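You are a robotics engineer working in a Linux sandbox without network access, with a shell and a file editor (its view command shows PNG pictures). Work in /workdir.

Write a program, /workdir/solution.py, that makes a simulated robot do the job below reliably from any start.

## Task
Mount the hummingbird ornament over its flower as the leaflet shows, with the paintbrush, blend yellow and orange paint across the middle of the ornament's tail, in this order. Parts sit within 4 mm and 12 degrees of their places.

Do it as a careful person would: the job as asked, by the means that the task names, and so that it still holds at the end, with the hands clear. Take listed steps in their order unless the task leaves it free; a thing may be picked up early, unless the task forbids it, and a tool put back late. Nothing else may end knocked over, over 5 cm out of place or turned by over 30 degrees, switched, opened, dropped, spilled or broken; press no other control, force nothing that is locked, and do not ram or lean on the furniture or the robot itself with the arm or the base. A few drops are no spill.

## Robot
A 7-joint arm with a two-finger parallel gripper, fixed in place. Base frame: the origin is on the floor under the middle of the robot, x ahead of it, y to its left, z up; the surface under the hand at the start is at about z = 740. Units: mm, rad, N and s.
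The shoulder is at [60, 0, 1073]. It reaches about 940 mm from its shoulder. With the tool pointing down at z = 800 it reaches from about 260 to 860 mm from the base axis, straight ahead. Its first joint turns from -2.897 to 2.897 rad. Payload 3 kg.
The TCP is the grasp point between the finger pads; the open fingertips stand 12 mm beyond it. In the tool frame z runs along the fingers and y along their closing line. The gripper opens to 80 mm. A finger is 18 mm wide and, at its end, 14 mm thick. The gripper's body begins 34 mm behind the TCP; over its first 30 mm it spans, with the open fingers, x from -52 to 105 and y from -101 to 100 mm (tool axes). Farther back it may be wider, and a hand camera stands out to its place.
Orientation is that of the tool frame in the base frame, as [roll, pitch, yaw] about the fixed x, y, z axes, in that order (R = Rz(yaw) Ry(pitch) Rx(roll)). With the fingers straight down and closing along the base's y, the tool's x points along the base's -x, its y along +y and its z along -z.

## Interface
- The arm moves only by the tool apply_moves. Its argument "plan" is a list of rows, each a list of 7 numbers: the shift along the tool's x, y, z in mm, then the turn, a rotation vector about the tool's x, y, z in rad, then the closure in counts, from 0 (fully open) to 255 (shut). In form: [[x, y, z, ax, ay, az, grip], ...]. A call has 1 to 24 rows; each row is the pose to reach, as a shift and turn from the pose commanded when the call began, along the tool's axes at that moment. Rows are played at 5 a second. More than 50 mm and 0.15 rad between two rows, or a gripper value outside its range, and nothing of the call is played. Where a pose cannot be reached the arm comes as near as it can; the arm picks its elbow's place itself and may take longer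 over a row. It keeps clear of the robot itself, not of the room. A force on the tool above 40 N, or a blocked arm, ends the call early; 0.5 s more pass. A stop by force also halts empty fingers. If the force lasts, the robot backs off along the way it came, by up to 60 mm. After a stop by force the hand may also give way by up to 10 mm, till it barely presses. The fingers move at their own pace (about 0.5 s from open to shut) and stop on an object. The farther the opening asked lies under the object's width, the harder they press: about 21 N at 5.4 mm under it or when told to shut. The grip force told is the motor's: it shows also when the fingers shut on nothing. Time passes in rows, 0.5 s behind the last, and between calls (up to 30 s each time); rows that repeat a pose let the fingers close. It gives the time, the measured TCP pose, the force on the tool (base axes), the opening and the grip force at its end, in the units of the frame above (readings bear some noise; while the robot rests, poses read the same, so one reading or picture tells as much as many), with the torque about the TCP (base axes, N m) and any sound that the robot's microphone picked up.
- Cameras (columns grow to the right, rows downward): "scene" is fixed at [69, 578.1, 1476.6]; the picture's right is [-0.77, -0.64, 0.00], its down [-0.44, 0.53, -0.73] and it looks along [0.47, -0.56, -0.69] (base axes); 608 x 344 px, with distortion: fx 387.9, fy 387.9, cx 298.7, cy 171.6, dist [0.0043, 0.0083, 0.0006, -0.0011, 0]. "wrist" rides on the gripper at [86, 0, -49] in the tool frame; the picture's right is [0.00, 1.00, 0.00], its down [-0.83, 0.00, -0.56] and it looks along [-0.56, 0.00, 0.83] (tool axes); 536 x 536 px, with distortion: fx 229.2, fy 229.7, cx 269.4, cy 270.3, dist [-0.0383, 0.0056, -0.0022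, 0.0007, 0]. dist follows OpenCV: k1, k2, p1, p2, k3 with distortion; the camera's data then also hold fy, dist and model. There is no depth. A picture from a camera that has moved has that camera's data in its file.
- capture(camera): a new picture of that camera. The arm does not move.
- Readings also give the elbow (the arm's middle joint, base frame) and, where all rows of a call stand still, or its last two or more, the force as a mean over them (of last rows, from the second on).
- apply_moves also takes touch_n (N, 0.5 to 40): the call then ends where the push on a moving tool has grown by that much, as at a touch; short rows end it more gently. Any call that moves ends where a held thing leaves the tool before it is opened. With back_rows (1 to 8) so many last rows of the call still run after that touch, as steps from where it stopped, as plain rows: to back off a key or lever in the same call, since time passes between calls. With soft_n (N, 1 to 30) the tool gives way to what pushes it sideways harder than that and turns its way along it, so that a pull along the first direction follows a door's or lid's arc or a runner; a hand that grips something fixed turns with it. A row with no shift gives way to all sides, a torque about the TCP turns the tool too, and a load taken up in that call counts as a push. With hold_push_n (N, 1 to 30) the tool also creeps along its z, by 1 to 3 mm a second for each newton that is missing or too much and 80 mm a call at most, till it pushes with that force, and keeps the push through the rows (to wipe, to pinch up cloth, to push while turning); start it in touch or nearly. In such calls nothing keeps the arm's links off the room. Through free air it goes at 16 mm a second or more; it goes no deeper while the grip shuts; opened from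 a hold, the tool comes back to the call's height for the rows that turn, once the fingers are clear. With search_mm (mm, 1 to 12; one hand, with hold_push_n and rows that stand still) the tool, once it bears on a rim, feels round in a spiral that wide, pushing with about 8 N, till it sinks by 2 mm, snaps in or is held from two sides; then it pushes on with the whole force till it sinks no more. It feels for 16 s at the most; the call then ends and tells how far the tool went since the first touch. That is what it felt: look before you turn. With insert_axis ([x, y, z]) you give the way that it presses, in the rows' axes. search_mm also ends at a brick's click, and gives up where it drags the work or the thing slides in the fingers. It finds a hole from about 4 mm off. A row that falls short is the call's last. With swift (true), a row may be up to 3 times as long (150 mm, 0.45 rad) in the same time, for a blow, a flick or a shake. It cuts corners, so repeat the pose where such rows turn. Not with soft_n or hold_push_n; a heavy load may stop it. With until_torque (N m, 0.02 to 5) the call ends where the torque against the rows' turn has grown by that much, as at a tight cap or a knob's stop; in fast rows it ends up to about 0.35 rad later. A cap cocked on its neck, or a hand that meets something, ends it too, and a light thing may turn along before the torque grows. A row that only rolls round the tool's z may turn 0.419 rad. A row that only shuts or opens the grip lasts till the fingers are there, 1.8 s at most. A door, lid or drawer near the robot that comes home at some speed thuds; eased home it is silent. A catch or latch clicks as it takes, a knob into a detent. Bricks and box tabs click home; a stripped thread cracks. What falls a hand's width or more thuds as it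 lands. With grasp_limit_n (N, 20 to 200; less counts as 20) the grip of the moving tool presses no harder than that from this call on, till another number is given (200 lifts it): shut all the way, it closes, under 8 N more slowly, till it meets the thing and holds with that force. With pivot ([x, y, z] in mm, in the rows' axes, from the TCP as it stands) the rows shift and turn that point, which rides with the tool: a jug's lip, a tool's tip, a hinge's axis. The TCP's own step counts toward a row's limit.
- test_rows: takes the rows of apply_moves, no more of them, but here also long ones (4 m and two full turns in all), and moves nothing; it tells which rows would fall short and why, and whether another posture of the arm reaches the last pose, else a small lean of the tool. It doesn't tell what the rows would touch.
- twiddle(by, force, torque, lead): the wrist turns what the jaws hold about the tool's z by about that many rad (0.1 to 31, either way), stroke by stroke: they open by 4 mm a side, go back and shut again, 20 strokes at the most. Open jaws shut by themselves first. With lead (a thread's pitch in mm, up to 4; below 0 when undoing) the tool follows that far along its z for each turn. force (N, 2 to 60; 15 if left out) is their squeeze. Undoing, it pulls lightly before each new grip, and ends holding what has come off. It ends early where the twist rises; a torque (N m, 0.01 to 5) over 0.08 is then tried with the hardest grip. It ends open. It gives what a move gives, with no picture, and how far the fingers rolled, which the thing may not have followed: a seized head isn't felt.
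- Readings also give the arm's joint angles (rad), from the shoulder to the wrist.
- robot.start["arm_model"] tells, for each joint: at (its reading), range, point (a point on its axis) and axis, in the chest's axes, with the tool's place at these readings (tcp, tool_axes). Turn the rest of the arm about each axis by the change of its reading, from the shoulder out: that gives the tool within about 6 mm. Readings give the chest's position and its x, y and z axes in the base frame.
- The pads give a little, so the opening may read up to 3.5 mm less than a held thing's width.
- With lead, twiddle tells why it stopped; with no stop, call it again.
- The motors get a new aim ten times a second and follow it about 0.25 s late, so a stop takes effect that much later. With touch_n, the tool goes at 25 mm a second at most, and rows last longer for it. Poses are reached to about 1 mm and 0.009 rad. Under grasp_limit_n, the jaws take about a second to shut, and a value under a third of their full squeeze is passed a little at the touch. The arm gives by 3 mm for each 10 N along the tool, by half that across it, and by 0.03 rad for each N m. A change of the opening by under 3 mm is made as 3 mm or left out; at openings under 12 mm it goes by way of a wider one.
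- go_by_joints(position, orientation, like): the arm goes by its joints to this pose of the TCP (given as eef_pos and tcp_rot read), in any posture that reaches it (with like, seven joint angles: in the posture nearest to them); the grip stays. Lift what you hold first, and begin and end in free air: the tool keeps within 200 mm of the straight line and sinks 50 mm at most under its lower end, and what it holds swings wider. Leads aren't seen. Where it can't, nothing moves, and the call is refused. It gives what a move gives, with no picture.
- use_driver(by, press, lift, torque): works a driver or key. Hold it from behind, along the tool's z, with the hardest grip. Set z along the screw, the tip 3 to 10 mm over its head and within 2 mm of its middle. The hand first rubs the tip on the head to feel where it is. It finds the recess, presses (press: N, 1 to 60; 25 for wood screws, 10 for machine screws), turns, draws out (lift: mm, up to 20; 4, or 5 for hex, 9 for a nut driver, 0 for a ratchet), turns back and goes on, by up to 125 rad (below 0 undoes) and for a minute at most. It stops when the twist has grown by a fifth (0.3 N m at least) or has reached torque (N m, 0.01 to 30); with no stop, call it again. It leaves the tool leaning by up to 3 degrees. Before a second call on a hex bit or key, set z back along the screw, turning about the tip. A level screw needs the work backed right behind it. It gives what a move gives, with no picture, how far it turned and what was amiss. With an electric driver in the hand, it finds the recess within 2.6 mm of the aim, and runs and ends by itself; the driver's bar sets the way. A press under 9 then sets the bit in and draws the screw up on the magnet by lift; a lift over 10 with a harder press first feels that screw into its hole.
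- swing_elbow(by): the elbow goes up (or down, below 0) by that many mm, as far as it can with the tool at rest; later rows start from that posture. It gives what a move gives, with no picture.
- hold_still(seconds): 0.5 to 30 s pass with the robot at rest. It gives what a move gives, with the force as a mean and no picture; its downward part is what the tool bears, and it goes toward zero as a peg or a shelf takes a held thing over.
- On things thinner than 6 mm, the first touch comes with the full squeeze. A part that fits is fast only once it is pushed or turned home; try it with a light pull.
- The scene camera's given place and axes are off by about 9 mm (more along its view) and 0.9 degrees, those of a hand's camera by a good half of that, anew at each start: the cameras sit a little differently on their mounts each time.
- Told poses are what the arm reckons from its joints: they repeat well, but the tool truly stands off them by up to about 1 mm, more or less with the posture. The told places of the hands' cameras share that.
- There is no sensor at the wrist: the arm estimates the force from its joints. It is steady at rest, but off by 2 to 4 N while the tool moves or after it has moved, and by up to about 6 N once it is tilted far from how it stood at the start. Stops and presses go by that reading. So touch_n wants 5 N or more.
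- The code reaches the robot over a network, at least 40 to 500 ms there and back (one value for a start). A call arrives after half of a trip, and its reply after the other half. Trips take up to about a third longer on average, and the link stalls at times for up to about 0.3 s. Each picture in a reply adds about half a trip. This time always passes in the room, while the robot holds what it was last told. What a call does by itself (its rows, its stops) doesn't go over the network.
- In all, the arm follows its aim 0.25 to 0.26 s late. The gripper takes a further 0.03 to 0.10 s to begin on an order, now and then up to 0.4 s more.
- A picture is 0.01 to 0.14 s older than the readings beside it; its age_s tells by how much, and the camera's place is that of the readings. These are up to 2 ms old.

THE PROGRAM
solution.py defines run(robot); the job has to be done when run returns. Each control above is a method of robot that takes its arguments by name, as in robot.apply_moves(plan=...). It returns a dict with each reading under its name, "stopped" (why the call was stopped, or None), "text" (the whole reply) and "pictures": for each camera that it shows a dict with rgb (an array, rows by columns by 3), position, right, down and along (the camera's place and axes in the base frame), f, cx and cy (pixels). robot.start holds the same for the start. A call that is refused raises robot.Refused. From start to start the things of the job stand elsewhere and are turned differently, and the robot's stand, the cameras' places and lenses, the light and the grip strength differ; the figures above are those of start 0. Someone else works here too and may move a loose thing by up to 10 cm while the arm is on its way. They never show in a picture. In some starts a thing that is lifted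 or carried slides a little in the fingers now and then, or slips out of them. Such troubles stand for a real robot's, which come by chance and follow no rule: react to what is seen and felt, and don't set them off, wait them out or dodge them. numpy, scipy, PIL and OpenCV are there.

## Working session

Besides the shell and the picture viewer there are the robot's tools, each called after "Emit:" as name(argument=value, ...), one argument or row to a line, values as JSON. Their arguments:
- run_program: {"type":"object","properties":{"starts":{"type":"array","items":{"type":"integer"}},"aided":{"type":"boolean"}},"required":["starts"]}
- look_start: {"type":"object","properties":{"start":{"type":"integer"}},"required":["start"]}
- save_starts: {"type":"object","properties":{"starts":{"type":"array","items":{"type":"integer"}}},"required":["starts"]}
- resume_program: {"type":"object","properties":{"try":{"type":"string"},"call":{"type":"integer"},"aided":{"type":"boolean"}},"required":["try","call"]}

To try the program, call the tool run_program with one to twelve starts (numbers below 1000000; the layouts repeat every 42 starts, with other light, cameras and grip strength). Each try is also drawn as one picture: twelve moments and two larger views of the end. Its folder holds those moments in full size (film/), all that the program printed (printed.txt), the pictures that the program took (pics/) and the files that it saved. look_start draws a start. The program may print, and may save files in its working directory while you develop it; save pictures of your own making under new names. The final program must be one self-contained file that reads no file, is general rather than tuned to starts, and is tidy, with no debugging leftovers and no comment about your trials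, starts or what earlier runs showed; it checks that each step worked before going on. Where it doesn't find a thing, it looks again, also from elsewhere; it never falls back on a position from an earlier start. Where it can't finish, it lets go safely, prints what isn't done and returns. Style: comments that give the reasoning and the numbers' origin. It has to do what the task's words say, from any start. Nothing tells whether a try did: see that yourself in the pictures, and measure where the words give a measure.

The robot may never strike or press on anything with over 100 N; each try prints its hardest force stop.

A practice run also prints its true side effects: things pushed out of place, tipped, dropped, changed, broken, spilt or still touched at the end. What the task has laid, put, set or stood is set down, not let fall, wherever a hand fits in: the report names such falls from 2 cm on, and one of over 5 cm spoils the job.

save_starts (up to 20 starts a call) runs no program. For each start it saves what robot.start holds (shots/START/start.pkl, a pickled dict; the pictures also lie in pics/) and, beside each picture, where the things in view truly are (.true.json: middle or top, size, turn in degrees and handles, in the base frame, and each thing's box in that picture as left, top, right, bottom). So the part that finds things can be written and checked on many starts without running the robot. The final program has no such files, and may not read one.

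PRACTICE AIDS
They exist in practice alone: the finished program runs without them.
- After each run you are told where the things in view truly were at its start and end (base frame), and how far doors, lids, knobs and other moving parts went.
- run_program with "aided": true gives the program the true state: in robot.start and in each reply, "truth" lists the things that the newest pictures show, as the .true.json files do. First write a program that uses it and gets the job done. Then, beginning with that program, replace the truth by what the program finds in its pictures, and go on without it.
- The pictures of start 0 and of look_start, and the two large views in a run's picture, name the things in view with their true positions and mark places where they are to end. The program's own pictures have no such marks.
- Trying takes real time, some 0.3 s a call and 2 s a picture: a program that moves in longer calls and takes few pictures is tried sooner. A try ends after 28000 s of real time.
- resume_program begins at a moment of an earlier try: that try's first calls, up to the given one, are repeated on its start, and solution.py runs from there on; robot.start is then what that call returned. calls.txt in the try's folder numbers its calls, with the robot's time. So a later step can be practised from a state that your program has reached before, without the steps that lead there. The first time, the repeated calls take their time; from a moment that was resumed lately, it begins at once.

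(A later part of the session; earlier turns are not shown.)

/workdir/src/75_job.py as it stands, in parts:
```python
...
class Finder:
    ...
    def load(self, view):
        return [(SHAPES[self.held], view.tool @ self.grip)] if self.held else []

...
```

```bash
cd /workdir && python3 - <<'EOF'
import pickle,numpy as np
for r in ('022_start3','022_start30'):
    L=pickle.load(open(f'runs/{r}/log.pkl','rb'))
    print(r,[(k,f"{np.abs(l['poses']['plinth'][:3,:3]@l['poses']['plinth'][:3,:3].T-np.eye(3)).max():.0e}") for k,l in enumerate(L[:96]) if 'plinth' in l['poses']][::5])
    print([(k,f"{np.abs(l['grip'][:3,:3]@l['grip'][:3,:3].T-np.eye(3)).max():.0e}") for k,l in enumerate(L[:96]) if l['grip'] is not None][::5])
EOF
grep -n "def inverse" -A6 src/10_geom.py; cat src/70_scene.py; cut -c1-190 runs/022_start30/printed.txt | head -75
```

```text
022_start3 [(9, '4e-16'), (14, '4e-16'), (19, '1e-15'), (24, '4e-14'), (29, '1e-12'), (34, '3e-12'), (39, '3e-12'), (44, '2e-10'), (49, '2e-09'), (54, '2e-08'), (59, '5e-07'), (64, '1e-05'), (69, '4e-04'), (74, '3e-03'), (79, '3e-03'), (84, '3e-03'), (89, '3e-03'), (94, '1e-01')]
[(18, '3e-17'), (23, '6e-15'), (28, '4e-15'), (33, '6e-15'), (38, '1e-15'), (43, '3e-15'), (48, '9e-16'), (53, '5e-15'), (58, '9e-16'), (63, '3e-15'), (68, '3e-15'), (73, '4e-15'), (78, '4e-15'), (83, '4e-15'), (88, '1e-14'), (93, '1e-14')]
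022_start30 [(8, '1e-15'), (13, '2e-15'), (18, '2e-15'), (23, '2e-15'), (28, '5e-15'), (33, '4e-13'), (38, '1e-11'), (43, '3e-11'), (48, '3e-11'), (53, '3e-11'), (58, '9e-11'), (63, '2e-09'), (68, '2e-08'), (73, '2e-08'), (78, '2e-08'), (83, '2e-08'), (88, '2e-08'), (93, '2e-08')]
[(17, '1e-16'), (22, '2e-16'), (27, '2e-17'), (32, '6e-15'), (37, '7e-15'), (42, '1e-14'), (47, '2e-14'), (52, '2e-14'), (57, '2e-15'), (62, '6e-15'), (67, '7e-15'), (72, '7e-15'), (77, '7e-15'), (82, '7e-15'), (87, '7e-15'), (92, '7e-15')]
50:def inverse(T):
51-    return pose(-T[:3, :3].T @ T[:3, 3], T[:3, :3].T)
52-
53-
54-def apply(T, points):
55-    return np.asarray(points, float) @ T[:3, :3].T + T[:3, 3]
56-


# ---------------------------------------------------------------------------------------------
# Where things are
# ---------------------------------------------------------------------------------------------

# In the order in which they are looked for: what is found no longer misleads the later ones.
SHAPES = {"leaflet": LEAFLET, "plinth": PLINTH, "block": BLOCK, "post": POST, "stem": STEM,
          "dish": DISH, "rest": REST, "brush": BRUSH, "flower": FLOWER, "lower leaf": LEAF,
          "upper leaf": LEAF, "bird": BIRD}
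ALWAYS_FLAT = ("leaflet", "plinth", "block", "dish", "rest")
GOOD = 0.62         # quality: true poses reach 0.7 to 1, false ones stay under 0.55


def upright(T):
    return T[2, 2] > math.cos(6 * DEG)


class Scene:
    def __init__(self, fixed_camera):
        self.poses = {}
        self.mounted = []       # the parts that ride on the plinth
        self.table = None
        self.fixtures = balls((*fixed_camera, 70))

    def known(self, *but):
        return [(SHAPES[name], T) for name, T in self.poses.items() if name not in but]

    def cloud(self, *but):
        return np.vstack([self.fixtures] + [apply(T, shape.cloud) for shape, T in self.known(*but)])

    def middle(self, name):
        return apply(self.poses[name], SHAPES[name].middle)

    def note(self, name, T):
        if name == "brush":
            # It is round, so the roll about its length is chosen with its y level.
            T = rolled(T, np.cross(Z, T[:3, 0]))
        if name == "plinth" and self.mounted:
            # With its holes filled it looks the same both ways round; nobody turns it that far.
            if T[:3, 0] @ self.poses[name][:3, 0] < 0:
                T = T @ turn(math.pi * Z)
            for part in self.mounted:
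                self.poses[part] = T @ inverse(self.poses[name]) @ self.poses[part]
        self.poses[name] = T

    def on_table(self, points, margin=10):
        return (points[:, :2] @ self.table.equations[:, :2].T + self.table.equations[:, 2]).max(1) < -margin

    def ground(self, place):
        """The height of what a thing at this place would lie on."""
        tops = [T[2, 3] + SHAPES[name].corners[:, 2].max() for name, T in self.poses.items()
                if name in ("plinth", "block")
                and (np.abs(apply(inverse(T), place))[:2] < SHAPES[name].corners.max(0)[:2]).all()]
        return max(tops, default=TABLE)

    def seek(self, name, views, centre=SHOULDER, reach=1150):
        """Searches the views for a thing within reach of a centre; returns pose and quality."""
        shape, evidence = SHAPES[name], Evidence(views, self.known(name))
        height = TABLE + (60 if name == "leaflet" else min(shape.middle[2], 15) + 3)
        places = blobs(evidence, shape, centre, reach, height, self.on_table, 6 if name == "leaflet" else 4)
        # Height and tilt only show in several views of a calibrated camera.
        solid = len(views) > 1 and views[0].mount.calibrated
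        if name == "brush":
            # It lies on the table, or up to 9 mm higher and 7 degrees askew on dish or rest.
            found = search(evidence, shape, places, shift(z=TABLE + 9), FLAT + 0.3 * solid * (FREE - FLAT))
            if solid and found[1] < 0.75:       # once it has fallen, it may lean on anything
                return max(found, search(evidence, shape, places, shift(z=TABLE + 20)), key=lambda option: option[1])
            return found
        found = [search(evidence, shape, places, self.poses.get(name, shift(z=TABLE)), FLAT)]
        places = [place + (self.ground(place) - TABLE) * Z for place in places[:2]]
        if solid and name not in ALWAYS_FLAT:
            found += [search(evidence, shape, [place], shift(z=place[2] - height) @ rest, FLAT)
                      for place in places for rest in rests_of(shape)]
        T, quality = max(found, key=lambda option: option[1])
        # The bird rests on whichever tips meet the table, and a fallen part may lean on something.
        if (name == "bird" and len(views) > 1) or (solid and name not in ALWAYS_FLAT and quality < 0.82):
            other, other_quality = search(evidence, shape, places)
            if other_quality > quality + 0.04:
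                return other, other_quality
        return T, quality

    def chart(self, views):
        """Finds all things in the overview pictures, well enough to keep clear of them."""
        self.table = table_outline(Evidence(views))
        self.poses = {}
        for name in SHAPES:
            if name in self.poses:
                continue
            T, quality = self.seek(name, views)
            # Until the camera is calibrated, the edges of several views do not quite meet.
            if quality > GOOD - 0.15:
                self.note(name, T)
                if name == "block":
                    self.stock_block(Evidence(views))

    def stock_block(self, evidence):
        """The block is the same both ways round, but for the post and the stem in it."""
        slots = {"post": POST_IN_BLOCK, "stem": STEM_IN_BLOCK}
        ways = [self.poses["block"] @ turn(angle * Z) for angle in (0, math.pi)]
        T = max(ways, key=lambda T: sum(evidence.agreement(SHAPES[n], T @ slots[n]) for n in slots))
        self.poses["block"] = T
        for name, slot in slots.items():
            if evidence.agreement(SHAPES[name], T @ slot) > 0.15:
                self.poses[name] = T @ slot

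    def add_wall(self):
        """Takes the table's edge behind the leaflet for a wall."""
        back = self.poses["leaflet"][:3, 1]
        corners = cv2.boxPoints(cv2.minAreaRect(self.table.points[self.table.vertices].astype(np.float32)))
        k = np.argmax((corners + np.roll(corners, -1, 0)) @ back[:2])
        edge = np.linspace(corners[k], corners[(k + 1) % 4], 70)
        wall = [np.c_[edge, np.full(len(edge), z)] for z in np.arange(TABLE, 1300, 25)]
        self.fixtures = np.vstack([self.fixtures] + wall)

    def watch(self, view, hiding=()):
        """Follows things that someone has moved: those that this view shows to be gone."""
        evidence = Evidence([view])
        for name, T in list(self.poses.items()):
            shape = SHAPES[name]
            points = apply(T, shape.patches[0][1])
            if name in self.mounted + ["leaflet"] or np.linalg.norm(points[0] - view.camera[:3, 3]) > 450:
                continue
            visible = in_sight(view, points, self.known(name) + list(hiding))
            if visible.mean() > 0.6 and evidence.at(shape.colour, points[visible]).mean() < 0.5:
                found, quality = self.seek(name, [view], self.middle(name), 130)
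                if quality > GOOD + 0.1:
                    self.note(name, found)
  overview p 0
bearings 13 cam [-0.56, -6.64, -1.78] [-0.1, -0.3, 0.4] missing []
found post p14 [635.0, 304.0, 789.0] tilt 0 truth d[1.0, 0.3, 0.0] yaw-101.0 tilt0 z[744.0, 834.0]
  take post #30 at [0.0, 0.0, 68.0] z [0.17, 0.0, -0.98] y [0.0, -1.0, 0.0]
    #36 1 {'grasp_limit_n': 25.0} -> z811.7 gap14.0 F[2.0, -0.9, 1.0] 
  insert post #37 [(0.0, 0)]
    #38 13 {} -> z896.5 gap0.0 F[1.2, -0.6, 0.1] stopped in row 4: the held thing left the tool; the commanded pose is 
Could not mount the post: the arm was stopped on its way.
found post p19 [635.0, 305.0, 789.0] tilt 180 truth d[1.0, -0.1, -0.1] yaw-101.0 tilt0 z[744.0, 834.0]
  take post #45 at [0.0, -10.0, 59.6] z [0.0, 0.77, 0.64] y [-1.0, 0.0, 0.0]
    #53 1 {'grasp_limit_n': 25.0} -> z774.1 gap13.5 F[2.0, -1.4, -0.1] 
  PUT DOWN post #54 [537.94, 297.94, 762.87] [-63.6, -98.7, 88.8]
    grip p22 q0.65 [0.5, 0.9] 6.0 truth d[21.1, 12.8, 8.8] yaw-60.0 tilt82 z[763.0, 791.0] 
    #58 18 {'touch_n': 5.5} -> z762.4 gap13.2 F[0.9, -1.3, 1.7] stopped in row 18: the force on the tool changed by as much as was ask
found post p24 [482.0, 262.0, 747.0] tilt 90 truth d[0.6, 0.5, -0.1] yaw-60.0 tilt90 z[740.0, 754.0]
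  take post #65 at [11.3, 0.0, 74.5] z [-0.87, 0.0, -0.5] y [0.0, -1.0, 0.0]
    #71 1 {'grasp_limit_n': 25.0} -> z758.0 gap13.8 F[1.5, -0.9, 0.5] 
  insert post #72 [(0.7, 0)]
    grip p27 q0.98 [-0.4, -0.2] 1.1 truth d[1.4, -0.0, 0.7] yaw-4.0 tilt0 z[804.0, 894.0] 
    grip p28 q0.97 [-0.2, -0.0] 0.4 truth d[1.3, -0.2, 1.6] yaw-5.0 tilt1 z[775.0, 866.0] 
    grip p29 q0.97 [-0.0, -0.0] 0.1 truth d[1.4, -0.4, 1.4] yaw-5.0 tilt1 z[770.0, 860.0] 
    PLINTH True [-0.8, 4.4, 0.0] [0.0, 0.0, 0.1]
    grip p30 q0.97 [-0.1, 0.0] 0.1 truth d[1.1, -0.7, 1.5] yaw-5.0 tilt2 z[770.0, 861.0] 
    PLINTH True [0.71, -2.55, 0.0] [0.0, 0.0, -0.5]
    grip p31 q0.98 [-0.0, -0.0] 0.1 truth d[1.3, 0.1, 0.6] yaw-5.0 tilt1 z[770.0, 861.0] 
    try #84 [0.0, 0.0] rim 1.8
    grip p32 q0.97 [1.6, -0.2] -0.8 truth d[0.8, -0.3, 0.4] yaw-6.0 tilt1 z[762.0, 853.0] felt
    grip p33 q0.98 [-1.2, 0.2] -0.0 truth d[1.0, 0.4, 0.5] yaw-6.0 tilt1 z[771.0, 862.0] 
    grip p34 q0.98 [-0.2, 0.0] 0.4 truth d[1.6, 0.0, 1.2] yaw-6.0 tilt1 z[771.0, 862.0] 
    grip p35 q0.98 [-0.0, -0.0] 0.2 truth d[1.3, 0.4, 0.9] yaw-5.0 tilt1 z[771.0, 861.0] 
    try #93 [0.0, 0.0] rim 1.4
    grip p36 q0.99 [-0.6, 0.1] 0.3 truth d[0.8, 0.4, 2.0] yaw-5.0 tilt1 z[762.0, 853.0] 
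    try #96 [0.1, 0.8] rim 1.8
    grip p37 q0.99 [-0.1, 0.0] 0.2 truth d[1.4, 0.3, 1.9] yaw-6.0 tilt2 z[762.0, 853.0] 
    try #99 [-0.1, -0.8] rim 1.7
    grip p38 q0.99 [-0.1, 0.0] 0.1 truth d[0.9, -0.4, 1.9] yaw-6.0 tilt2 z[762.0, 853.0] 
    try #102 [-0.8, 0.1] rim 2.2
    grip p39 q0.99 [-0.2, 0.0] 0.2 truth d[1.0, 0.5, 1.2] yaw-6.0 tilt2 z[762.0, 853.0] 
    try #105 [0.8, -0.1] rim 2.2
    grip p40 q0.99 [-0.2, 0.0] 0.1 truth d[1.5, -0.0, 1.5] yaw-6.0 tilt2 z[763.0, 853.0] 
    grip p41 q0.98 [0.7, -0.2] -0.2 truth d[0.9, -0.6, 0.6] yaw-6.0 tilt2 z[771.0, 862.0] 
    try #110 [-0.7, 0.9] rim 2.0
    grip p42 q0.98 [0.2, -0.0] -0.3 truth d[1.7, 0.3, 0.7] yaw-6.0 tilt2 z[763.0, 853.0] 
    try #113 [0.9, 0.7] rim 1.6
    grip p43 q0.98 [-0.5, 0.1] 0.2 truth d[1.4, 0.4, 1.6] yaw-5.0 tilt2 z[762.0, 853.0] 
    try #116 [-0.9, -0.7] rim 2.1
    grip p44 q0.98 [-0.2, 0.0] 0.2 truth d[0.8, -0.6, 1.0] yaw-5.0 tilt2 z[762.0, 853.0] 
    try #119 [0.7, -0.9] rim 1.8
    grip p45 q0.99 [0.0, 0.0] -0.0 truth d[1.1, -0.4, 1.8] yaw-6.0 tilt2 z[762.0, 852.0] 
    try #122 [0.2, 1.6] rim 2.2
    grip p46 q0.98 [-0.2, 0.0] 0.1 truth d[1.3, 0.6, 1.8] yaw-5.0 tilt2 z[763.0, 853.0] 
    try #125 [-0.1, -1.6] rim 2.1
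    grip p47 q0.99 [0.3, -0.1] -0.1 truth d[0.7, 0.4, 1.7] yaw-6.0 tilt2 z[762.0, 852.0] 
    try #128 [-0.6, 1.7] rim 2.1
    grip p48 q0.98 [0.5, -0.1] -0.2 truth d[1.0, -0.1, 1.3] yaw-6.0 tilt2 z[763.0, 854.0] 
    try #131 [0.9, 1.5] rim 1.5
    grip p49 q0.99 [-0.4, 0.1] 0.0 truth d[0.8, -0.0, 1.7] yaw-5.0 tilt2 z[762.0, 852.0] 
  PUT DOWN post #133 [500.0, 320.0, 746.85] [69.3, -69.3, 69.3]
    grip p50 q0.97 [0.5, -0.1] -0.8 truth d[1.1, -0.3, 0.1] yaw-179.0 tilt88 z[768.0, 785.0] 
    #137 18 {'touch_n': 5.5} -> z757.7 gap13.8 F[0.3, 1.2, 0.7] stopped in row 18: the force on the tool changed by as much as was ask
Could not mount the post: the post does not find its seat.
found post p52 [501.0, 275.0, 747.0] tilt 90 truth d[0.9, 0.4, -0.2] yaw-180.0 tilt90 z[740.0, 754.0]
  take post #144 at [10.0, 0.0, 76.4] z [-0.77, 0.0, -0.64] y [0.0, -1.0, 0.0]
    #150 1 {'grasp_limit_n': 25.0} -> z756.6 gap13.5 F[2.3, -3.1, 0.4] 
  insert post #151 [(np.float64(0.4), 0)]
    grip p55 q0.98 [-0.2, 0.0] 0.0 truth d[0.4, -0.6, 1.3] yaw-96.0 tilt179 z[804.0, 894.0] 
    PLINTH True [-0.34, -4.49, 0.0] [0.0, 0.0, 0.3]
    grip p56 q0.99 [0.1, 0.1] -0.3 truth d[-0.1, -0.3, 1.2] yaw-96.0 tilt179 z[776.0, 866.0] 
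    PLINTH False [0.0, 0.0, 0.0] [0.0, 0.0, -0.0]
found plinth p57 [643.0, 135.0, 750.0] tilt 0 truth d[1.2, 0.4, -0.2] yaw-5.0 tilt0 z[740.0, 760.0]
Could not mount the post: the plinth was not where it had been.
  insert post #160 [(0.4, 0)]
    grip p58 q0.95 [0.0, -0.0] -0.1 truth d[0.5, -0.3, 1.6] yaw-96.0 tilt179 z[802.0, 893.0] 
    PLINTH True [-0.98, -1.54, 0.0] [0.0, 0.0, -0.0]
    grip p59 q0.99 [0.2, 0.1] -0.3 truth d[0.0, -0.4, 1.1] yaw-95.0 tilt180 z[775.0, 865.0] 
```

```bash
cd /workdir && python3 dev/v3.py 022_start30 17,18,19,29r,29,30,55r,55,56r,56,67r,68r 200 0.8 4 280
```

```text
(no output)
```

View /workdir/dev/a.png

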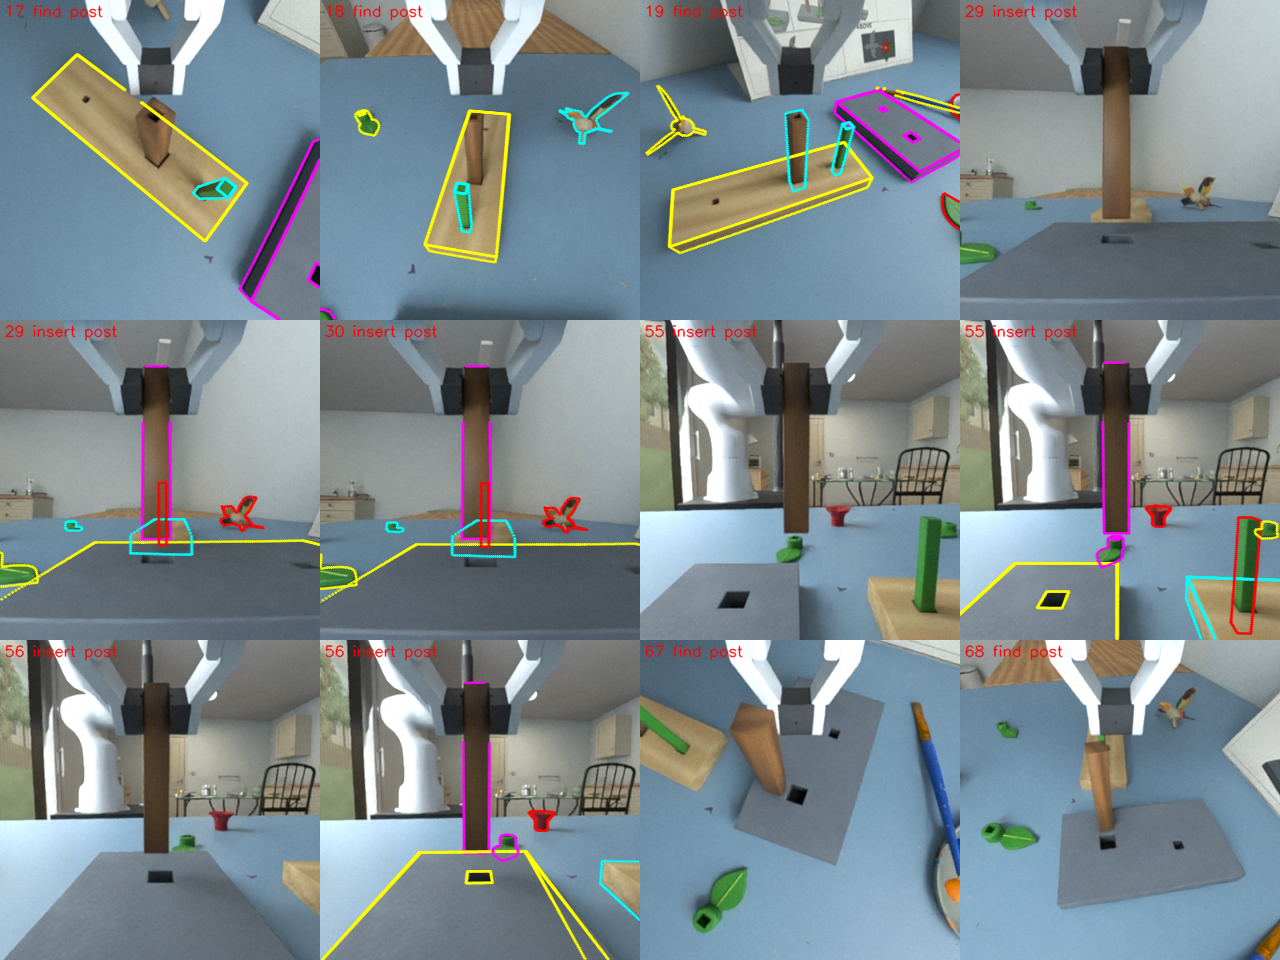

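```bash
cd /workdir && cat src/50_colour.py src/45_stances.py; sed -n 1,127p src/40_shapes.py
```

```text
# ---------------------------------------------------------------------------------------------
# Colours. A colour is (log red/green, log blue/green) less the same for the blue table top in
# that picture, which takes out exposure and colour cast. The class limits were read off
# pictures of the things.
# ---------------------------------------------------------------------------------------------

def chroma(view):
    """Per pixel: redness, blueness and log brightness, each relative to the table's."""
    if "chroma" not in view.maps:
        red, green, blue = np.moveaxis(np.log(np.maximum(view.image, 0) + 6), 2, 0)
        colour = np.dstack([red - green, blue - green, green])
        if view.mount.table_colour is None:
            # The first picture looks straight at the table, which fills most of its middle.
            view.mount.table_colour = np.median(colour[100:320, 130:400], axis=(0, 1))
        reference = view.mount.table_colour
        table = (np.linalg.norm((colour - reference)[..., :2], axis=2) < 0.08) & (view.unhidden() > 0)
        if table.sum() > 5000:
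            reference = np.median(colour[table], axis=0)
        view.maps["chroma"] = (colour - reference).astype(np.float32)
    return np.moveaxis(view.maps["chroma"], 2, 0)


def above(value, limit, softness=0.06):
    return np.clip((value - limit) / (2 * softness) + 0.5, 0, 1)


def near(a, b, centre, radius):
    return above(radius, np.hypot(a - centre[0], b - centre[1]), 0.3 * radius)


COLOURS = {
    "table": lambda a, b, v: near(a, 0.7 * b, (-0.01, 0), 0.09),
    "slate": lambda a, b, v: near(a, b, (0.14, -0.06), 0.07),
    "dish": lambda a, b, v: near(a, b, (0.16, -0.17), 0.085),
    "paper": lambda a, b, v: near(a, b, (0.21, -0.16), 0.08) * above(v, -0.3, 0.3),
    "pine": lambda a, b, v: near(a, b, (0.36, -0.44), 0.13),
    "oak": lambda a, b, v: near(a, b, (0.54, -0.55), 0.13),
    "green": lambda a, b, v: above(-b, 0.42, 0.15) * above(0.05, a),
    "red": lambda a, b, v: above(a, 0.65, 0.2) * above(b, -0.55, 0.1),
    "blue": lambda a, b, v: above(b, 0.18, 0.08) * above(0.05, a),
    "yellow": lambda a, b, v: above(-b, 0.9, 0.15) * above(a, 0.2) * above(0.62, a),
    "orange": lambda a, b, v: above(-b, 0.7, 0.1) * above(a, 0.66),
    "warm": lambda a, b, v: above(a, 0.27) * above(-b, 0.27),
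    "dark": lambda a, b, v: above(-v, 0.7, 0.25) * above(a, 0.12),
    "shade": lambda a, b, v: above(-v, 0.6, 0.15),
    "black": lambda a, b, v: above(-v, 0.9, 0.3),
    "thing": lambda a, b, v: above(np.hypot(a, 0.8 * b), 0.15, 0.06),
}


def colour_map(view, name):
    """How well each pixel fits a colour class, from 0 to 1."""
    if name not in view.maps:
        view.maps[name] = COLOURS[name](*chroma(view)).astype(np.float32)
    return view.maps[name]


class Evidence:
    """What some views show of the colour classes, less what known things account for."""

    def __init__(self, views, known=()):
        self.views, self.known, self.maps = views, known, {}

    def of(self, view, name):
        if (view, name) not in self.maps:
            taken = np.zeros(view.rgb.shape[:2], np.uint8)
            for shape, T in self.known:
                if shape is DISH and name in PAINTS:
                    taken |= view.silhouette([rings((3, 13)) + (*PAINTS[name], 0)], T)
                # Leaflet and bird show every colour.
                elif name in ("thing", shape.colour) or (name != "table" and shape in (LEAFLET, BIRD)):
                    taken |= view.silhouette(shape.pieces, T)
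            taken = cv2.dilate(taken, np.ones((5, 5), np.uint8))
            self.maps[view, name] = colour_map(view, name) * (1 - np.float32(0.7) * taken)
        return self.maps[view, name]

    def at(self, name, points, views=None):
        """The mean fit to a colour class at these points; near views are sharper and count more."""
        total, weight = 0.0, 1e-3
        for view in self.views if views is None else views:
            pixels = view.project(points)
            share = sample(view.unhidden(), pixels) * (
                400 / np.linalg.norm(points - view.camera[:3, 3], axis=-1)) ** 3
            total, weight = total + share * sample(self.of(view, name), pixels), weight + share
        return total / weight

    def best_views(self, point, radius, count=4):
        """The views that show most of the surroundings of a point, and show them largest."""
        around = point + rings((0, 0.4 * radius), (0, radius), sides=6)
        worth = [sample(view.unhidden(), view.project(around)).mean() ** 2
                 / np.linalg.norm(point - view.camera[:3, 3]) for view in self.views]
        return [self.views[k] for k in np.argsort(worth)[::-1][:count] if worth[k] > 0]

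    def agreement(self, shape, poses, views=None):
        """For each pose, how well the shape's patches fit their colours; 1 at best."""
        poses = np.asarray(poses)
        total = sum(weight * self.at(name, points @ np.swapaxes(poses[..., :3, :3], -1, -2)
                                     + poses[..., None, :3, 3], views).mean(-1)
                    for name, points, weight in shape.patches)
        return total / sum(max(patch[2], 0) for patch in shape.patches)


# ---------------------------------------------------------------------------------------------
# Searching for things. Blobs of a thing's colour give places, a set of turns gives poses at
# each place, random steps improve the best of those, and the edges settle the rest.
# ---------------------------------------------------------------------------------------------

RANDOM = np.random.default_rng(0)
FLAT = np.array([1, 1, 0, 0, 0, 1.0])       # the freedoms of a thing that slides on the table
FREE = np.ones(6)
YAWS = np.array([turn(k * 10 * DEG * Z) for k in range(36)])


def blobs(evidence, shape, centre, reach, height, allowed, count):
    """The places within reach of a centre where most of the shape's main colour is seen."""
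    cell = 4.0 if shape.radius < 150 else 12.0
    axis = np.arange(-reach, reach + 1, cell)
    points = grid(centre[0] + axis, centre[1] + axis, height)
    inside = allowed(points) & (np.linalg.norm(points[:, :2] - centre[:2], axis=1) <= reach)
    seen = np.zeros(len(points), np.float32)
    seen[inside] = evidence.at(shape.colour, points[inside]) ** 2
    seen = cv2.GaussianBlur(seen.reshape(len(axis), -1), (0, 0), 0.35 * shape.radius / cell).ravel() * inside
    places = []
    while len(places) < count and seen.max() > 0.02:
        places.append(points[seen.argmax()])
        seen[np.linalg.norm(points - places[-1], axis=1) < 0.6 * shape.radius] = 0
    return places


def improve(score, poses, middle, spread, axes=np.eye(3)):
    """Lets each pose climb to a better score by random steps of shrinking size.

    spread is the first step's size along and about the axes, which pass through middle."""
    poses = np.array(poses)
    best, rows = score(poses), np.arange(len(poses))
    for scale in np.geomspace(1, 0.08, 10):
        steps = RANDOM.normal(size=(len(poses), 40, 6)) * spread * scale
        turns = Rotation.from_rotvec(steps[..., 3:].reshape(-1, 3) @ axes.T).as_matrix()
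        tried = np.repeat(poses[:, None], 40, 1)
        centres = tried[..., :3, :3] @ middle + tried[..., :3, 3] + steps[..., :3] @ axes.T
        tried[..., :3, :3] = turns.reshape(len(poses), 40, 3, 3) @ tried[..., :3, :3]
        tried[..., :3, 3] = centres - tried[..., :3, :3] @ middle
        scores = score(tried)
        winner = scores.argmax(1)
        better = scores[rows, winner] > best
        poses[better], best[better] = tried[rows, winner][better], scores[rows, winner][better]
    return poses, best


def settle(evidence, shape, T, freedom, views=None, reaches=(5, 4, 3, 2, 2)):
    """Fits a pose to the edges. Returns it with its quality: the mean of the colours' agreement
    and the edges' support."""
    views = evidence.best_views(apply(T, shape.middle), shape.radius) if views is None else views
    T, support = fit(views, shape, T, freedom * (4, 4, 4, 0.1, 0.1, 0.1), pose(apply(T, shape.middle)),
                     evidence.known, reaches)
    return T, (support + float(evidence.agreement(shape, T, views))) / 2


def search(evidence, shape, places, stance=None, freedom=FREE):
    """The best pose at one of the places and its quality. stance is a pose whose tilt and height
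    the search begins with; without one the thing may lie any way."""
    middle, found = shape.patches[0][1].mean(0), []
    kept, placed = (20, FREE) if stance is None else (4, FLAT)
    for place in places:
        views = evidence.best_views(place, shape.radius)
        if not views:
            continue
        poses = ALL_TURNS.copy() if stance is None else YAWS @ stance
        poses[:, :3, 3] += (place - poses[:, :3, :3] @ middle - poses[:, :3, 3]) * placed[:3]

        def score(poses):
            return evidence.agreement(shape, poses, views)

        starts = []
        for k in np.argsort(-score(poses)):
            if all(np.trace(poses[k, :3, :3].T @ T[:3, :3]) < 1 + 2 * math.cos(0.5) for T in starts):
                starts.append(poses[k])
                if len(starts) == kept:
                    break
        spread = freedom * np.repeat([0.15 * shape.radius, 0.15], 3)
        found += [(value, T, views) for T, value in zip(*improve(score, starts, middle, spread))]
    found.sort(key=lambda option: -option[0])
    settled = [settle(evidence, shape, T, freedom, views) for value, T, views in found[:kept + 2]
               if value > 0.8 * found[0][0]]
    return max(settled, key=lambda option: option[1], default=(None, 0.0))


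def survey_targets(evidence):
    """Places for overview pictures, (point, azimuth, tilt), over table that the views show.

    There has to be table to either side of the hand too, as a wall may stand at its edge."""
    patch = grid(range(-150, 51, 20), range(-30, 31, 20), 0)
    targets = []
    for radius, tilt, azimuths in [(450, 10 * DEG, range(-90, 91, 30)), (760, 25 * DEG, range(-100, 101, 20))]:
        for azimuth in np.array(azimuths) * DEG:
            place = shift(SHOULDER[0], 0, TABLE) @ turn(azimuth * Z) @ shift(radius)
            if all(evidence.at("table", apply(place, patch + side * Y)).mean() > 0.25 for side in (-130, 130)):
                targets.append((place[:3, 3], azimuth, tilt))
    return targets


def table_outline(evidence):
    """The corners of the table top: the convex hull of the largest stretch of its colour."""
    axis = np.arange(-1300, 1301, 10.0)
    points = grid(axis, axis, TABLE)
    mask = (evidence.at("table", points) > 0.7).reshape(len(axis), -1).astype(np.uint8)
    mask = cv2.morphologyEx(mask, cv2.MORPH_OPEN, np.ones((3, 3), np.uint8))
    _, labels, stats, _ = cv2.connectedComponentsWithStats(mask)
    top = points[labels.ravel() == 1 + stats[1:, cv2.CC_STAT_AREA].argmax(), :2]
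    return ConvexHull(top)


# ---------------------------------------------------------------------------------------------
# How a part comes to rest when it is let go on the table. A direction is the one of its own
# that points down; it rolls to whichever neighbouring direction has its centre of mass lower.
# ---------------------------------------------------------------------------------------------

ALL_TURNS = np.array([pose(rotation=R) for R in Rotation.random(3000, random_state=0).as_matrix()])
Stance = collections.namedtuple("Stance", "pose fall rest")     # rest: the pose that it rolls to


def standing_on(shape, down):
    """The pose over the table's origin with this direction down and the lowest point on the top."""
    T = inverse(frame((0, 0, 0), -np.asarray(down), Y if abs(down[1]) < 0.9 else X))
    T[:3, 3] = -T[:3, :3] @ shape.middle * (1, 1, 0) + (TABLE + (np.vstack(shape.solids) @ down).max()) * Z
    return T


@functools.cache
def stances_of(shape):
    """Ways to put a thing down from which its centre of mass sinks by less than 15 mm. A leaf on
    its back only comes right by tipping over its point, which takes 35 mm."""
    if shape is BRUSH:
        return [Stance(shift(z=TABLE + 5 + fall) @ turn(roll * DEG * X), fall, shift(z=TABLE + 5))
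                for fall in (0, 3, 7) for roll in (0, -12, 12)]
    corners, volumes = np.vstack(shape.solids), [ConvexHull(piece).volume for piece in shape.solids]
    centre = np.average([piece.mean(0) for piece in shape.solids], 0, volumes)
    coarse = thinned(ALL_TURNS[:, 2, :3], 0.25)
    downs = np.vstack([coarse, ALL_TURNS[:, 2, :3], ConvexHull(corners).equations[:, :3]])
    heights = ((corners - centre) @ downs.T).max(0)
    # Steps of 25 degrees also roll it out of stances that a nudge would upset.
    lower = np.where(downs @ downs.T > math.cos(25 * DEG), heights, math.inf).argmin(1)
    rests = lower
    for _ in range(12):
        rests = lower[rests]
    falls = heights - heights[rests]
    return [Stance(standing_on(shape, downs[k]), falls[k], standing_on(shape, downs[rests[k]]))
            for k in np.union1d(rests, range(len(coarse))) if falls[k] < (35 if shape is LEAF else 15)]


@functools.cache
def rests_of(shape):
    """The poses that a thing may lie in, less those that its symmetry makes look alike."""
    rests = {}
    for stance in stances_of(shape):
        up = np.round(4 * stance.rest[2, :3])
        rests.setdefault(tuple(up) if shape is LEAF else up[2], stance.rest)
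    return list(rests.values())


# ---------------------------------------------------------------------------------------------
# The things' shapes, measured from close pictures of the hand camera. Each has its origin in
# the middle of its foot, but for the brush, whose origin is its middle.
# ---------------------------------------------------------------------------------------------

def square(x, y, half_x, half_y, z):
    return np.array([(x + i * half_x, y + j * half_y, z)
                     for i, j in [(1, 1), (-1, 1), (-1, -1), (1, -1)]], float)


def box(half_x, half_y, low, high):
    return np.vstack([square(0, 0, half_x, half_y, low), square(0, 0, half_x, half_y, high)])


def grid(xs, ys, zs):
    return np.stack(np.meshgrid(xs, ys, zs, indexing="ij"), -1).reshape(-1, 3).astype(float)


def border(half_x, half_y, z):
    return np.vstack([grid(np.linspace(-half_x, half_x, 9), [-half_y, half_y], z),
                      grid([-half_x, half_x], np.linspace(-half_y, half_y, 8)[1:-1], z)])


def rings(*sections, sides=24):
    """A solid of revolution about z from (height, radius) pairs."""
    angles = np.arange(sides) * 2 * math.pi / sides
    return np.vstack([np.c_[r * np.cos(angles), r * np.sin(angles), np.full(sides, z)]
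                      for z, r in sections])


def balls(*spheres):
    """Points on spheres (x, y, z, radius), whose convex hull is a rounded solid."""
    k = np.arange(60) + 0.5
    z = 1 - 2 * k / len(k)
    ball = np.c_[np.sqrt(1 - z * z) * np.cos(2.39996 * k), np.sqrt(1 - z * z) * np.sin(2.39996 * k), z]
    return np.vstack([np.add(s[:3], s[3] * ball) for s in spheres])


def thinned(points, spacing):
    return points[np.unique(np.round(points / spacing), axis=0, return_index=True)[1]]


class Shape:
    """Convex pieces, marks (outlines on faces that look along +z) and colour patches.

    A patch is (colour class, points, weight); one of negative weight lies just outside the
    thing, where its colour has to end. The first patch has the thing's main colour. outlined
    limits the fitted outline to so many of the pieces. solids are the pieces as they are felt,
    where that differs from their looks."""

    def __init__(self, pieces, marks=(), patches=(), spacing=5.0, outlined=None, solids=None):
        self.pieces = [piece[ConvexHull(piece).vertices] for piece in pieces]
        self.solids = solids or self.pieces
        self.marks, self.patches, self.outlined = marks, patches, outlined or len(pieces)
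        self.colour = patches[0][0] if patches else None
        self.corners = np.vstack(self.pieces)
        self.boxes = np.array([(piece.min(0), piece.max(0)) for piece in self.pieces])
        self.middle = (self.corners.min(0) + self.corners.max(0)) / 2
        self.radius = np.linalg.norm(self.corners - self.middle, axis=1).max()
        self.planes, cloud = [], [self.corners]
        for piece in self.pieces:
            hull = ConvexHull(piece)
            self.planes.append(hull.equations)
            for triangle in piece[hull.simplices]:
                longest = np.linalg.norm(triangle - np.roll(triangle, 1, 0), axis=1).max()
                n = math.ceil(1.5 * longest / spacing)
                i, j = np.triu_indices(n + 1)
                cloud.append(np.c_[i, j - i, n - j] @ triangle / n)
        self.cloud = thinned(np.vstack(cloud), spacing)

    def hides(self, T, eye, points):
        """Which lines of sight from the eye to the points pass through the shape, or graze it."""
        eye, sight = apply(inverse(T), eye), (points - eye) @ T[:3, :3]
        length = np.linalg.norm(sight, axis=1)
        hidden = np.zeros(len(points), bool)
        if (np.linalg.norm(np.cross(sight, self.middle - eye), axis=1) > (self.radius + 2) * length).all():
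            return hidden
        for planes in self.planes:
            rate = sight @ planes[:, :3].T + 1e-9
            crossing = (1.0 - planes[:, :3] @ eye - planes[:, 3]) / rate
            entry = np.where(rate < 0, crossing, 0).max(1)
            # The last 3 mm do not count, so that a thing is not hidden by what it stands on.
            hidden |= entry < np.minimum(np.where(rate > 0, crossing, 1).min(1), 1 - 3 / length)
        return hidden


PLINTH_TOP, POST_LENGTH, STEM_LENGTH, LEAF_HEIGHT = 20.0, 90.0, 68.0, 13.0
POST_HOLE, STEM_HOLE = (-35.0, 5.0), (31.0, -8.0)
PLINTH = Shape(
    [box(79.7, 44.7, 0, PLINTH_TOP)],
    [square(*POST_HOLE, 7.45, 7.45, PLINTH_TOP), square(*STEM_HOLE, 4.4, 4.4, PLINTH_TOP),
     square(0, 0, 79.7, 44.7, PLINTH_TOP)],
    [("slate", np.vstack([border(76, 41, PLINTH_TOP), border(55, 25, PLINTH_TOP)]), 1.0),
     ("slate", border(88, 53, PLINTH_TOP / 2), -0.6),
     ("black", np.vstack([square(*POST_HOLE, 4.5, 4.5, PLINTH_TOP), (*STEM_HOLE, PLINTH_TOP)]), 0.2)],
    spacing=8)

# The drying block holds post and stem upright at the start, in holes 14 mm deep.
BLOCK_TOP, POST_IN_BLOCK, STEM_IN_BLOCK = 18.0, shift(25, 0, 4), shift(75, 0, 4)
BLOCK = Shape(
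    [box(100, 30, 0, BLOCK_TOP)], [square(0, 0, 100, 30, BLOCK_TOP)],
    [("pine", np.vstack([border(96, 26, BLOCK_TOP), border(60, 14, BLOCK_TOP)]), 1.0),
     ("pine", border(108, 38, 9), -0.6)], spacing=8)
POST = Shape(
    [box(6.85, 6.85, 0, POST_LENGTH)],
    [square(0, 0, 2.8, 2.8, POST_LENGTH), square(0, 0, 6.75, 6.75, POST_LENGTH)],
    [("oak", grid([-5, 5], [-5, 5], np.linspace(3, 88, 10)), 1.0),
     ("warm", grid([-5, 5], [-5, 5], [30, 60, POST_LENGTH]), 0.3)], spacing=4)
STEM = Shape(
    [box(3.85, 3.85, 0, STEM_LENGTH)], [square(0, 0, 3.8, 3.8, STEM_LENGTH)],
    [("green", grid([-2.5, 2.5], [-2.5, 2.5], np.linspace(2, 66, 10)), 1.0)], spacing=4)

BLADE = np.array([(x, side * y, z) for side in (1, -1) for z in (0, 3.3) for x, y in [
    (8, 3.9), (11, 8.7), (15, 11.9), (20, 13.8), (25, 14.3), (31, 12.8), (37, 9.9), (50, 0.2)]])
LEAF = Shape(
    [rings((0, 10), (11.6, 10), (LEAF_HEIGHT, 8.5)), BLADE], [square(0, 0, 4.4, 4.4, LEAF_HEIGHT)],
    [("green", np.vstack([rings((2, 8.5), (11, 8), sides=8), 0.85 * BLADE[8:24] + (4, 0, 0)]), 1.0)],
    spacing=4, solids=[box(8, 8, 0, LEAF_HEIGHT), BLADE])

PETAL = np.array([(23.3, 0, 30.8), (0, 0, 15), (0, 0, 18), (10, 0, 15)] + [
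    (x, side * y, z) for side in (1, -1) for x, y, z in [(22.1, 2.7, 30.8), (17.5, 7.2, 30.8), (9.2, 3.8, 15)]])
FLOWER = Shape(
    [rings((0, 10.9), (15, 10.9))] + [apply(turn(k * 45 * DEG * Z), PETAL) for k in range(8)],
    [balls((0, 0, 23.7, 4.9))],
    [("red", rings((2, 9), (12, 9), (24, 14), (30, 18), (30, 21.5), sides=8), 1.0),
```

```bash
cd /workdir && for d in runs/01[0-5]* runs/02*; do echo "$d takes $(grep -c '^  take' $d/printed.txt) drops $(grep -c 'held thing left' $d/printed.txt) $(grep 'held thing left' $d/printed.txt | cut -c1-34 | tr '\n' ' ')"; done; cat src/55_held.py; sed -n 153,184p src/40_shapes.py
```

```text
runs/010_start13 takes 3 drops 0 
runs/011_start0 takes 5 drops 1     #65 3 {'hold_push_n': 8, 'sear 
runs/012_start0 takes 1 drops 0 
runs/013_start0 takes 1 drops 0 
runs/014_start0 takes 12 drops 1     #153 24 {} -> z870.2 gap0.0 F[ 
runs/014_start5 takes 5 drops 0 
runs/015_start17 takes 3 drops 0 
runs/015_start2 takes 0 drops 0 
runs/015_start24 takes 9 drops 0 
runs/015_start31 takes 13 drops 1     #272 10 {} -> z798.1 gap0.0 F[ 
runs/020_start0 takes 1 drops 0 
runs/021_start0 takes 1 drops 0 
runs/022_start3 takes 8 drops 0 
runs/022_start30 takes 4 drops 2     #38 13 {} -> z896.5 gap0.0 F[1     #186 3 {} -> z863.9 gap0.0 F[- 


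# ---------------------------------------------------------------------------------------------
# What the fingers hold. The pads fix all but three freedoms: a part may slide along them (the
# tool's x and z) and pivot between them (about its y).
# ---------------------------------------------------------------------------------------------

STILL = np.array([0.7, 0.3, 0.7, 0.012, 0.02, 0.012])
SLID = np.array([2.5, 0.3, 2.5, 0.012, 0.15, 0.012])
WOBBLED = np.array([2.5, 1.0, 2.5, 0.07, 0.15, 0.07])
SLIDE_COST = 4.5      # a slide has to explain this many more points of the silhouette


class HeldPart:
    """Finds the held part's pose in one picture. grip is its last known pose in the tool frame;
    behind lists the things (shape, pose) whose colours must not be taken for its own."""

    def __init__(self, view, shape, grip, behind):
        self.view, self.shape, self.before = view, shape, view.tool @ grip
        local = apply(grip, shape.cloud) * (1, 0, 1)
        pinched = local[(np.abs(local - 2 * Z) < 10).all(1)]
        self.pads = view.tool @ pose(pinched.mean(0) if len(pinched) else 2 * Z)
        self.own = np.max([colour_map(view, name) for name, _, weight in shape.patches if weight > 0.25], 0)
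        self.only_own = self.own * view.unhidden()
        # Faces in the hand's shadow are too dark to show their colour.
        self.own = np.maximum(self.own, colour_map(view, "shade"))
        for other, T in behind:
            if other is not PLINTH and apply(inverse(view.camera @ shift(z=20)) @ T, other.corners)[:, 2].min() > 0:
                self.only_own[cv2.dilate(view.silhouette(other.pieces, T), np.ones((5, 5), np.uint8)) > 0] = 0

    def misses(self, T, shifts):
        """For copies of a pose moved by the shifts: how much of the silhouette is not borne out.

        It wants a step in the picture, with the part's colour on its inside only. The three
        freedoms move it up and down the picture, so its level stretches count most."""
        view = self.view
        points, normals, _ = contour(view, self.shape.pieces, T)
        marks, mark_normals = marks_in_view(view, self.shape, T)
        outer = np.arange(len(points) + len(marks)) < len(points)
        points, normals = np.vstack([points, marks]), np.vstack([normals, mark_normals])
        pixels = view.project(apply(T, points) + np.reshape(shifts, (-1, 1, 3)))
        step = sample(view.image, pixels + 1.5 * normals) - sample(view.image, pixels - 1.5 * normals)
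        miss = np.where(outer, 0.6, 0.3) * np.maximum(0, 1 - np.linalg.norm(step, axis=-1) / 20) - 0.15
        if self.shape is not BIRD:
            miss += outer * (1 - sample(self.own, pixels - 2.5 * normals)
                             + 0.6 * sample(self.only_own, pixels + 2.5 * normals))
        return (miss * sample(view.unhidden(), pixels)) @ (0.1 + normals[:, 1] ** 2)

    def guesses(self, T, count=4):
        """The likeliest slides and pivots, from a grid over all three."""
        local = inverse(self.pads) @ T
        focus = self.shape.marks[1].mean(0) if self.shape is BRUSH else self.shape.middle
        sight = unit((self.view.camera[:3, 3] - apply(T, focus)) @ self.pads[:3, :3] * (1, 0, 1))
        # Across the line of sight a mm is 2 px; along it the picture changes little.
        shifts = grid(np.arange(-10, 10.1, 0.8), np.arange(-6, 6.1, 3), 0)[:, :2] @ [np.cross(Y, sight), sight]
        lever = np.linalg.norm(apply(local, self.shape.corners)[:, [0, 2]], axis=1).max()
        angles = np.linspace(-0.5, 0.5, 2 * int(lever / 3) + 1)
        changes = np.vstack([np.c_[shifts, np.tile(angle * Y, (len(shifts), 1))] for angle in angles])
        costs = ((changes / SLID) ** 2).sum(1) + np.concatenate(
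            [self.misses(self.pads @ turn(angle * Y) @ local, shifts @ self.pads[:3, :3].T) for angle in angles])
        best = []
        for _ in range(count):
            best.append(changes[costs.argmin()])
            costs[(np.abs(changes - best[-1]) < (3, 1, 3, 1, 0.06, 1)).all(1)] = math.inf
        return best

    def fit(self, height=None):
        """The part's pose in the tool frame, and the fit's quality. height is that of the part's
        origin, if a touch has told it."""
        view, shape, T = self.view, self.shape, self.before
        # Wings and petals are no flat plates, so these also settle out of the pads' plane.
        still = STILL * (3 if shape is BIRD else 1)
        slid = WOBBLED if shape in (BIRD, FLOWER) else SLID
        options = []
        for start in [None, np.zeros(6)] + self.guesses(T):
            spread = still if start is None else slid
            found, support = fit([view], shape, T, spread, self.pads, (), (4, 3, 2, 2), start, height)
            change = inverse(self.pads) @ found @ inverse(T) @ self.pads
            oddness = np.sum((np.r_[change[:3, 3], rotvec(change)] / spread) ** 2) + (0 if start is None else SLIDE_COST)
            options.append((self.misses(found, (0, 0, 0))[0] + oddness, found, support))
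        _, found, support = min(options, key=lambda option: option[0])
        points = apply(found, shape.patches[0][1])
        points = points[in_sight(view, points)]
        share = sample(self.own, view.project(points)).mean() if len(points) > 2 else support
        return inverse(view.tool) @ found, (support + share) / 2


class HeldBrush(HeldPart):
    def misses(self, T, shifts):
        """The brush runs straight up the picture, so only what changes along it tells its pose:
        its colours, and the steps at both ends of ferrule and bristles."""
        view = self.view

        def seen(image, points):
            return sample(image, view.project(apply(T, points) + np.reshape(shifts, (-1, 1, 3))))

        def share(colour, low, high, z):
            return seen(colour_map(view, colour), grid(np.linspace(low, high, 8), 0, z)).mean(-1)

        miss = (12 * (2 - share("blue", 33, 39.5, 4.2) - share("warm", 41, 47, 4.2))
                + 6 * (share("warm", 90, 96, 0) - share("warm", 83, 89, 0))
                + 6 * (share("blue", -104, -92, 0) - share("blue", -86, -74, 0)))
        for mark in self.shape.marks:
            step = (seen(view.image, mark + 0.6 * X) - seen(view.image, mark - 0.6 * X)).mean(1)
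            miss -= 3 * np.log1p(np.linalg.norm(step, axis=-1) / 5)
        return miss

PAINTS = {"yellow": (-36, -17), "orange": (-30, 27), "blue": (7, 39), "green": (30, 7)}
DISH = Shape(
    [rings((0, 60.5), (9, 62.5))], [],
    [("dish", rings((3, 10), (7, 57), sides=16), 1.0), ("dish", rings((5, 70)), -0.6)]
    + [(name, square(*place, 3, 3, 3), 0.15) for name, place in PAINTS.items()], spacing=8)
# The fingers may reach into it: a rim, and a floor with paint on it.
DISH.cloud = np.vstack([rings((0, 60.5), (5, 58), (9, 60), (9, 62.5), sides=90),
                        rings(*[(4, r) for r in range(6, 58, 7)], sides=48)])
REST = Shape(
    [box(45, 20, 0, 20)], [],
    [("pine", np.vstack([border(40, 16, 6), grid([-41, 41], [-15, 15], 18)]), 1.0),
     ("pine", border(55, 30, 6), -0.6)], spacing=8)

# The brush lies along x with its bristles at +x. These are flat, so that their width in a
# picture depends on the brush's roll and is no guide to their distance.
BRUSH_TIP = np.array([89.5, 0.0, 0.0])
BRUSH = Shape(
    [rings((-89.2, 2.2), (-60, 3.4), (-30, 4.2), (10, 5.0), (40, 4.5), (52, 4.2), sides=16)[:, [2, 0, 1]],
     rings((52, 4.2), (BRUSH_TIP[0], 4.2), sides=8)[:, [2, 0, 1]]],
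    [grid(x, np.linspace(-2.5, 2.5, 5), z) for x, z in [(40.2, 4.2), (75.9, 2.5), (BRUSH_TIP[0], 0)]],     # ferrule and tip
    [("blue", grid(np.linspace(-86, 39, 20), [-1.5, 1.5], 0), 1.0),
     ("warm", grid(np.linspace(46, 87, 8), [-1.5, 1.5], 0), 0.4)], spacing=4, outlined=1)

# The leaflet is a card that leans back on a folded leg; its face looks along -y.
LEAFLET_FACE = grid([-203, -190, -170, -140, -50, 50, 140, 170, 190, 203], 0, [8, 30, 70, 130])
LEAFLET = Shape(
    [np.vstack([grid([-210, 210], [-96, -92], 0), grid([-210, 210], [42, 46], 265)]),
     np.vstack([grid([-210, 210], [-60, 97], 0), grid([-210, 210], 10, 170)])], [],
    [("paper", LEAFLET_FACE @ [X, Y, (0, 0.52, 1)] - 95 * Y, 1.0),
     ("table", grid(np.linspace(-210, 210, 9), [-103, -115], 0), 0.6),
     ("table", grid([-270, -245, -228, -217, 217, 228, 245, 270], [-95, -85], 0), 0.6)], spacing=14)
```

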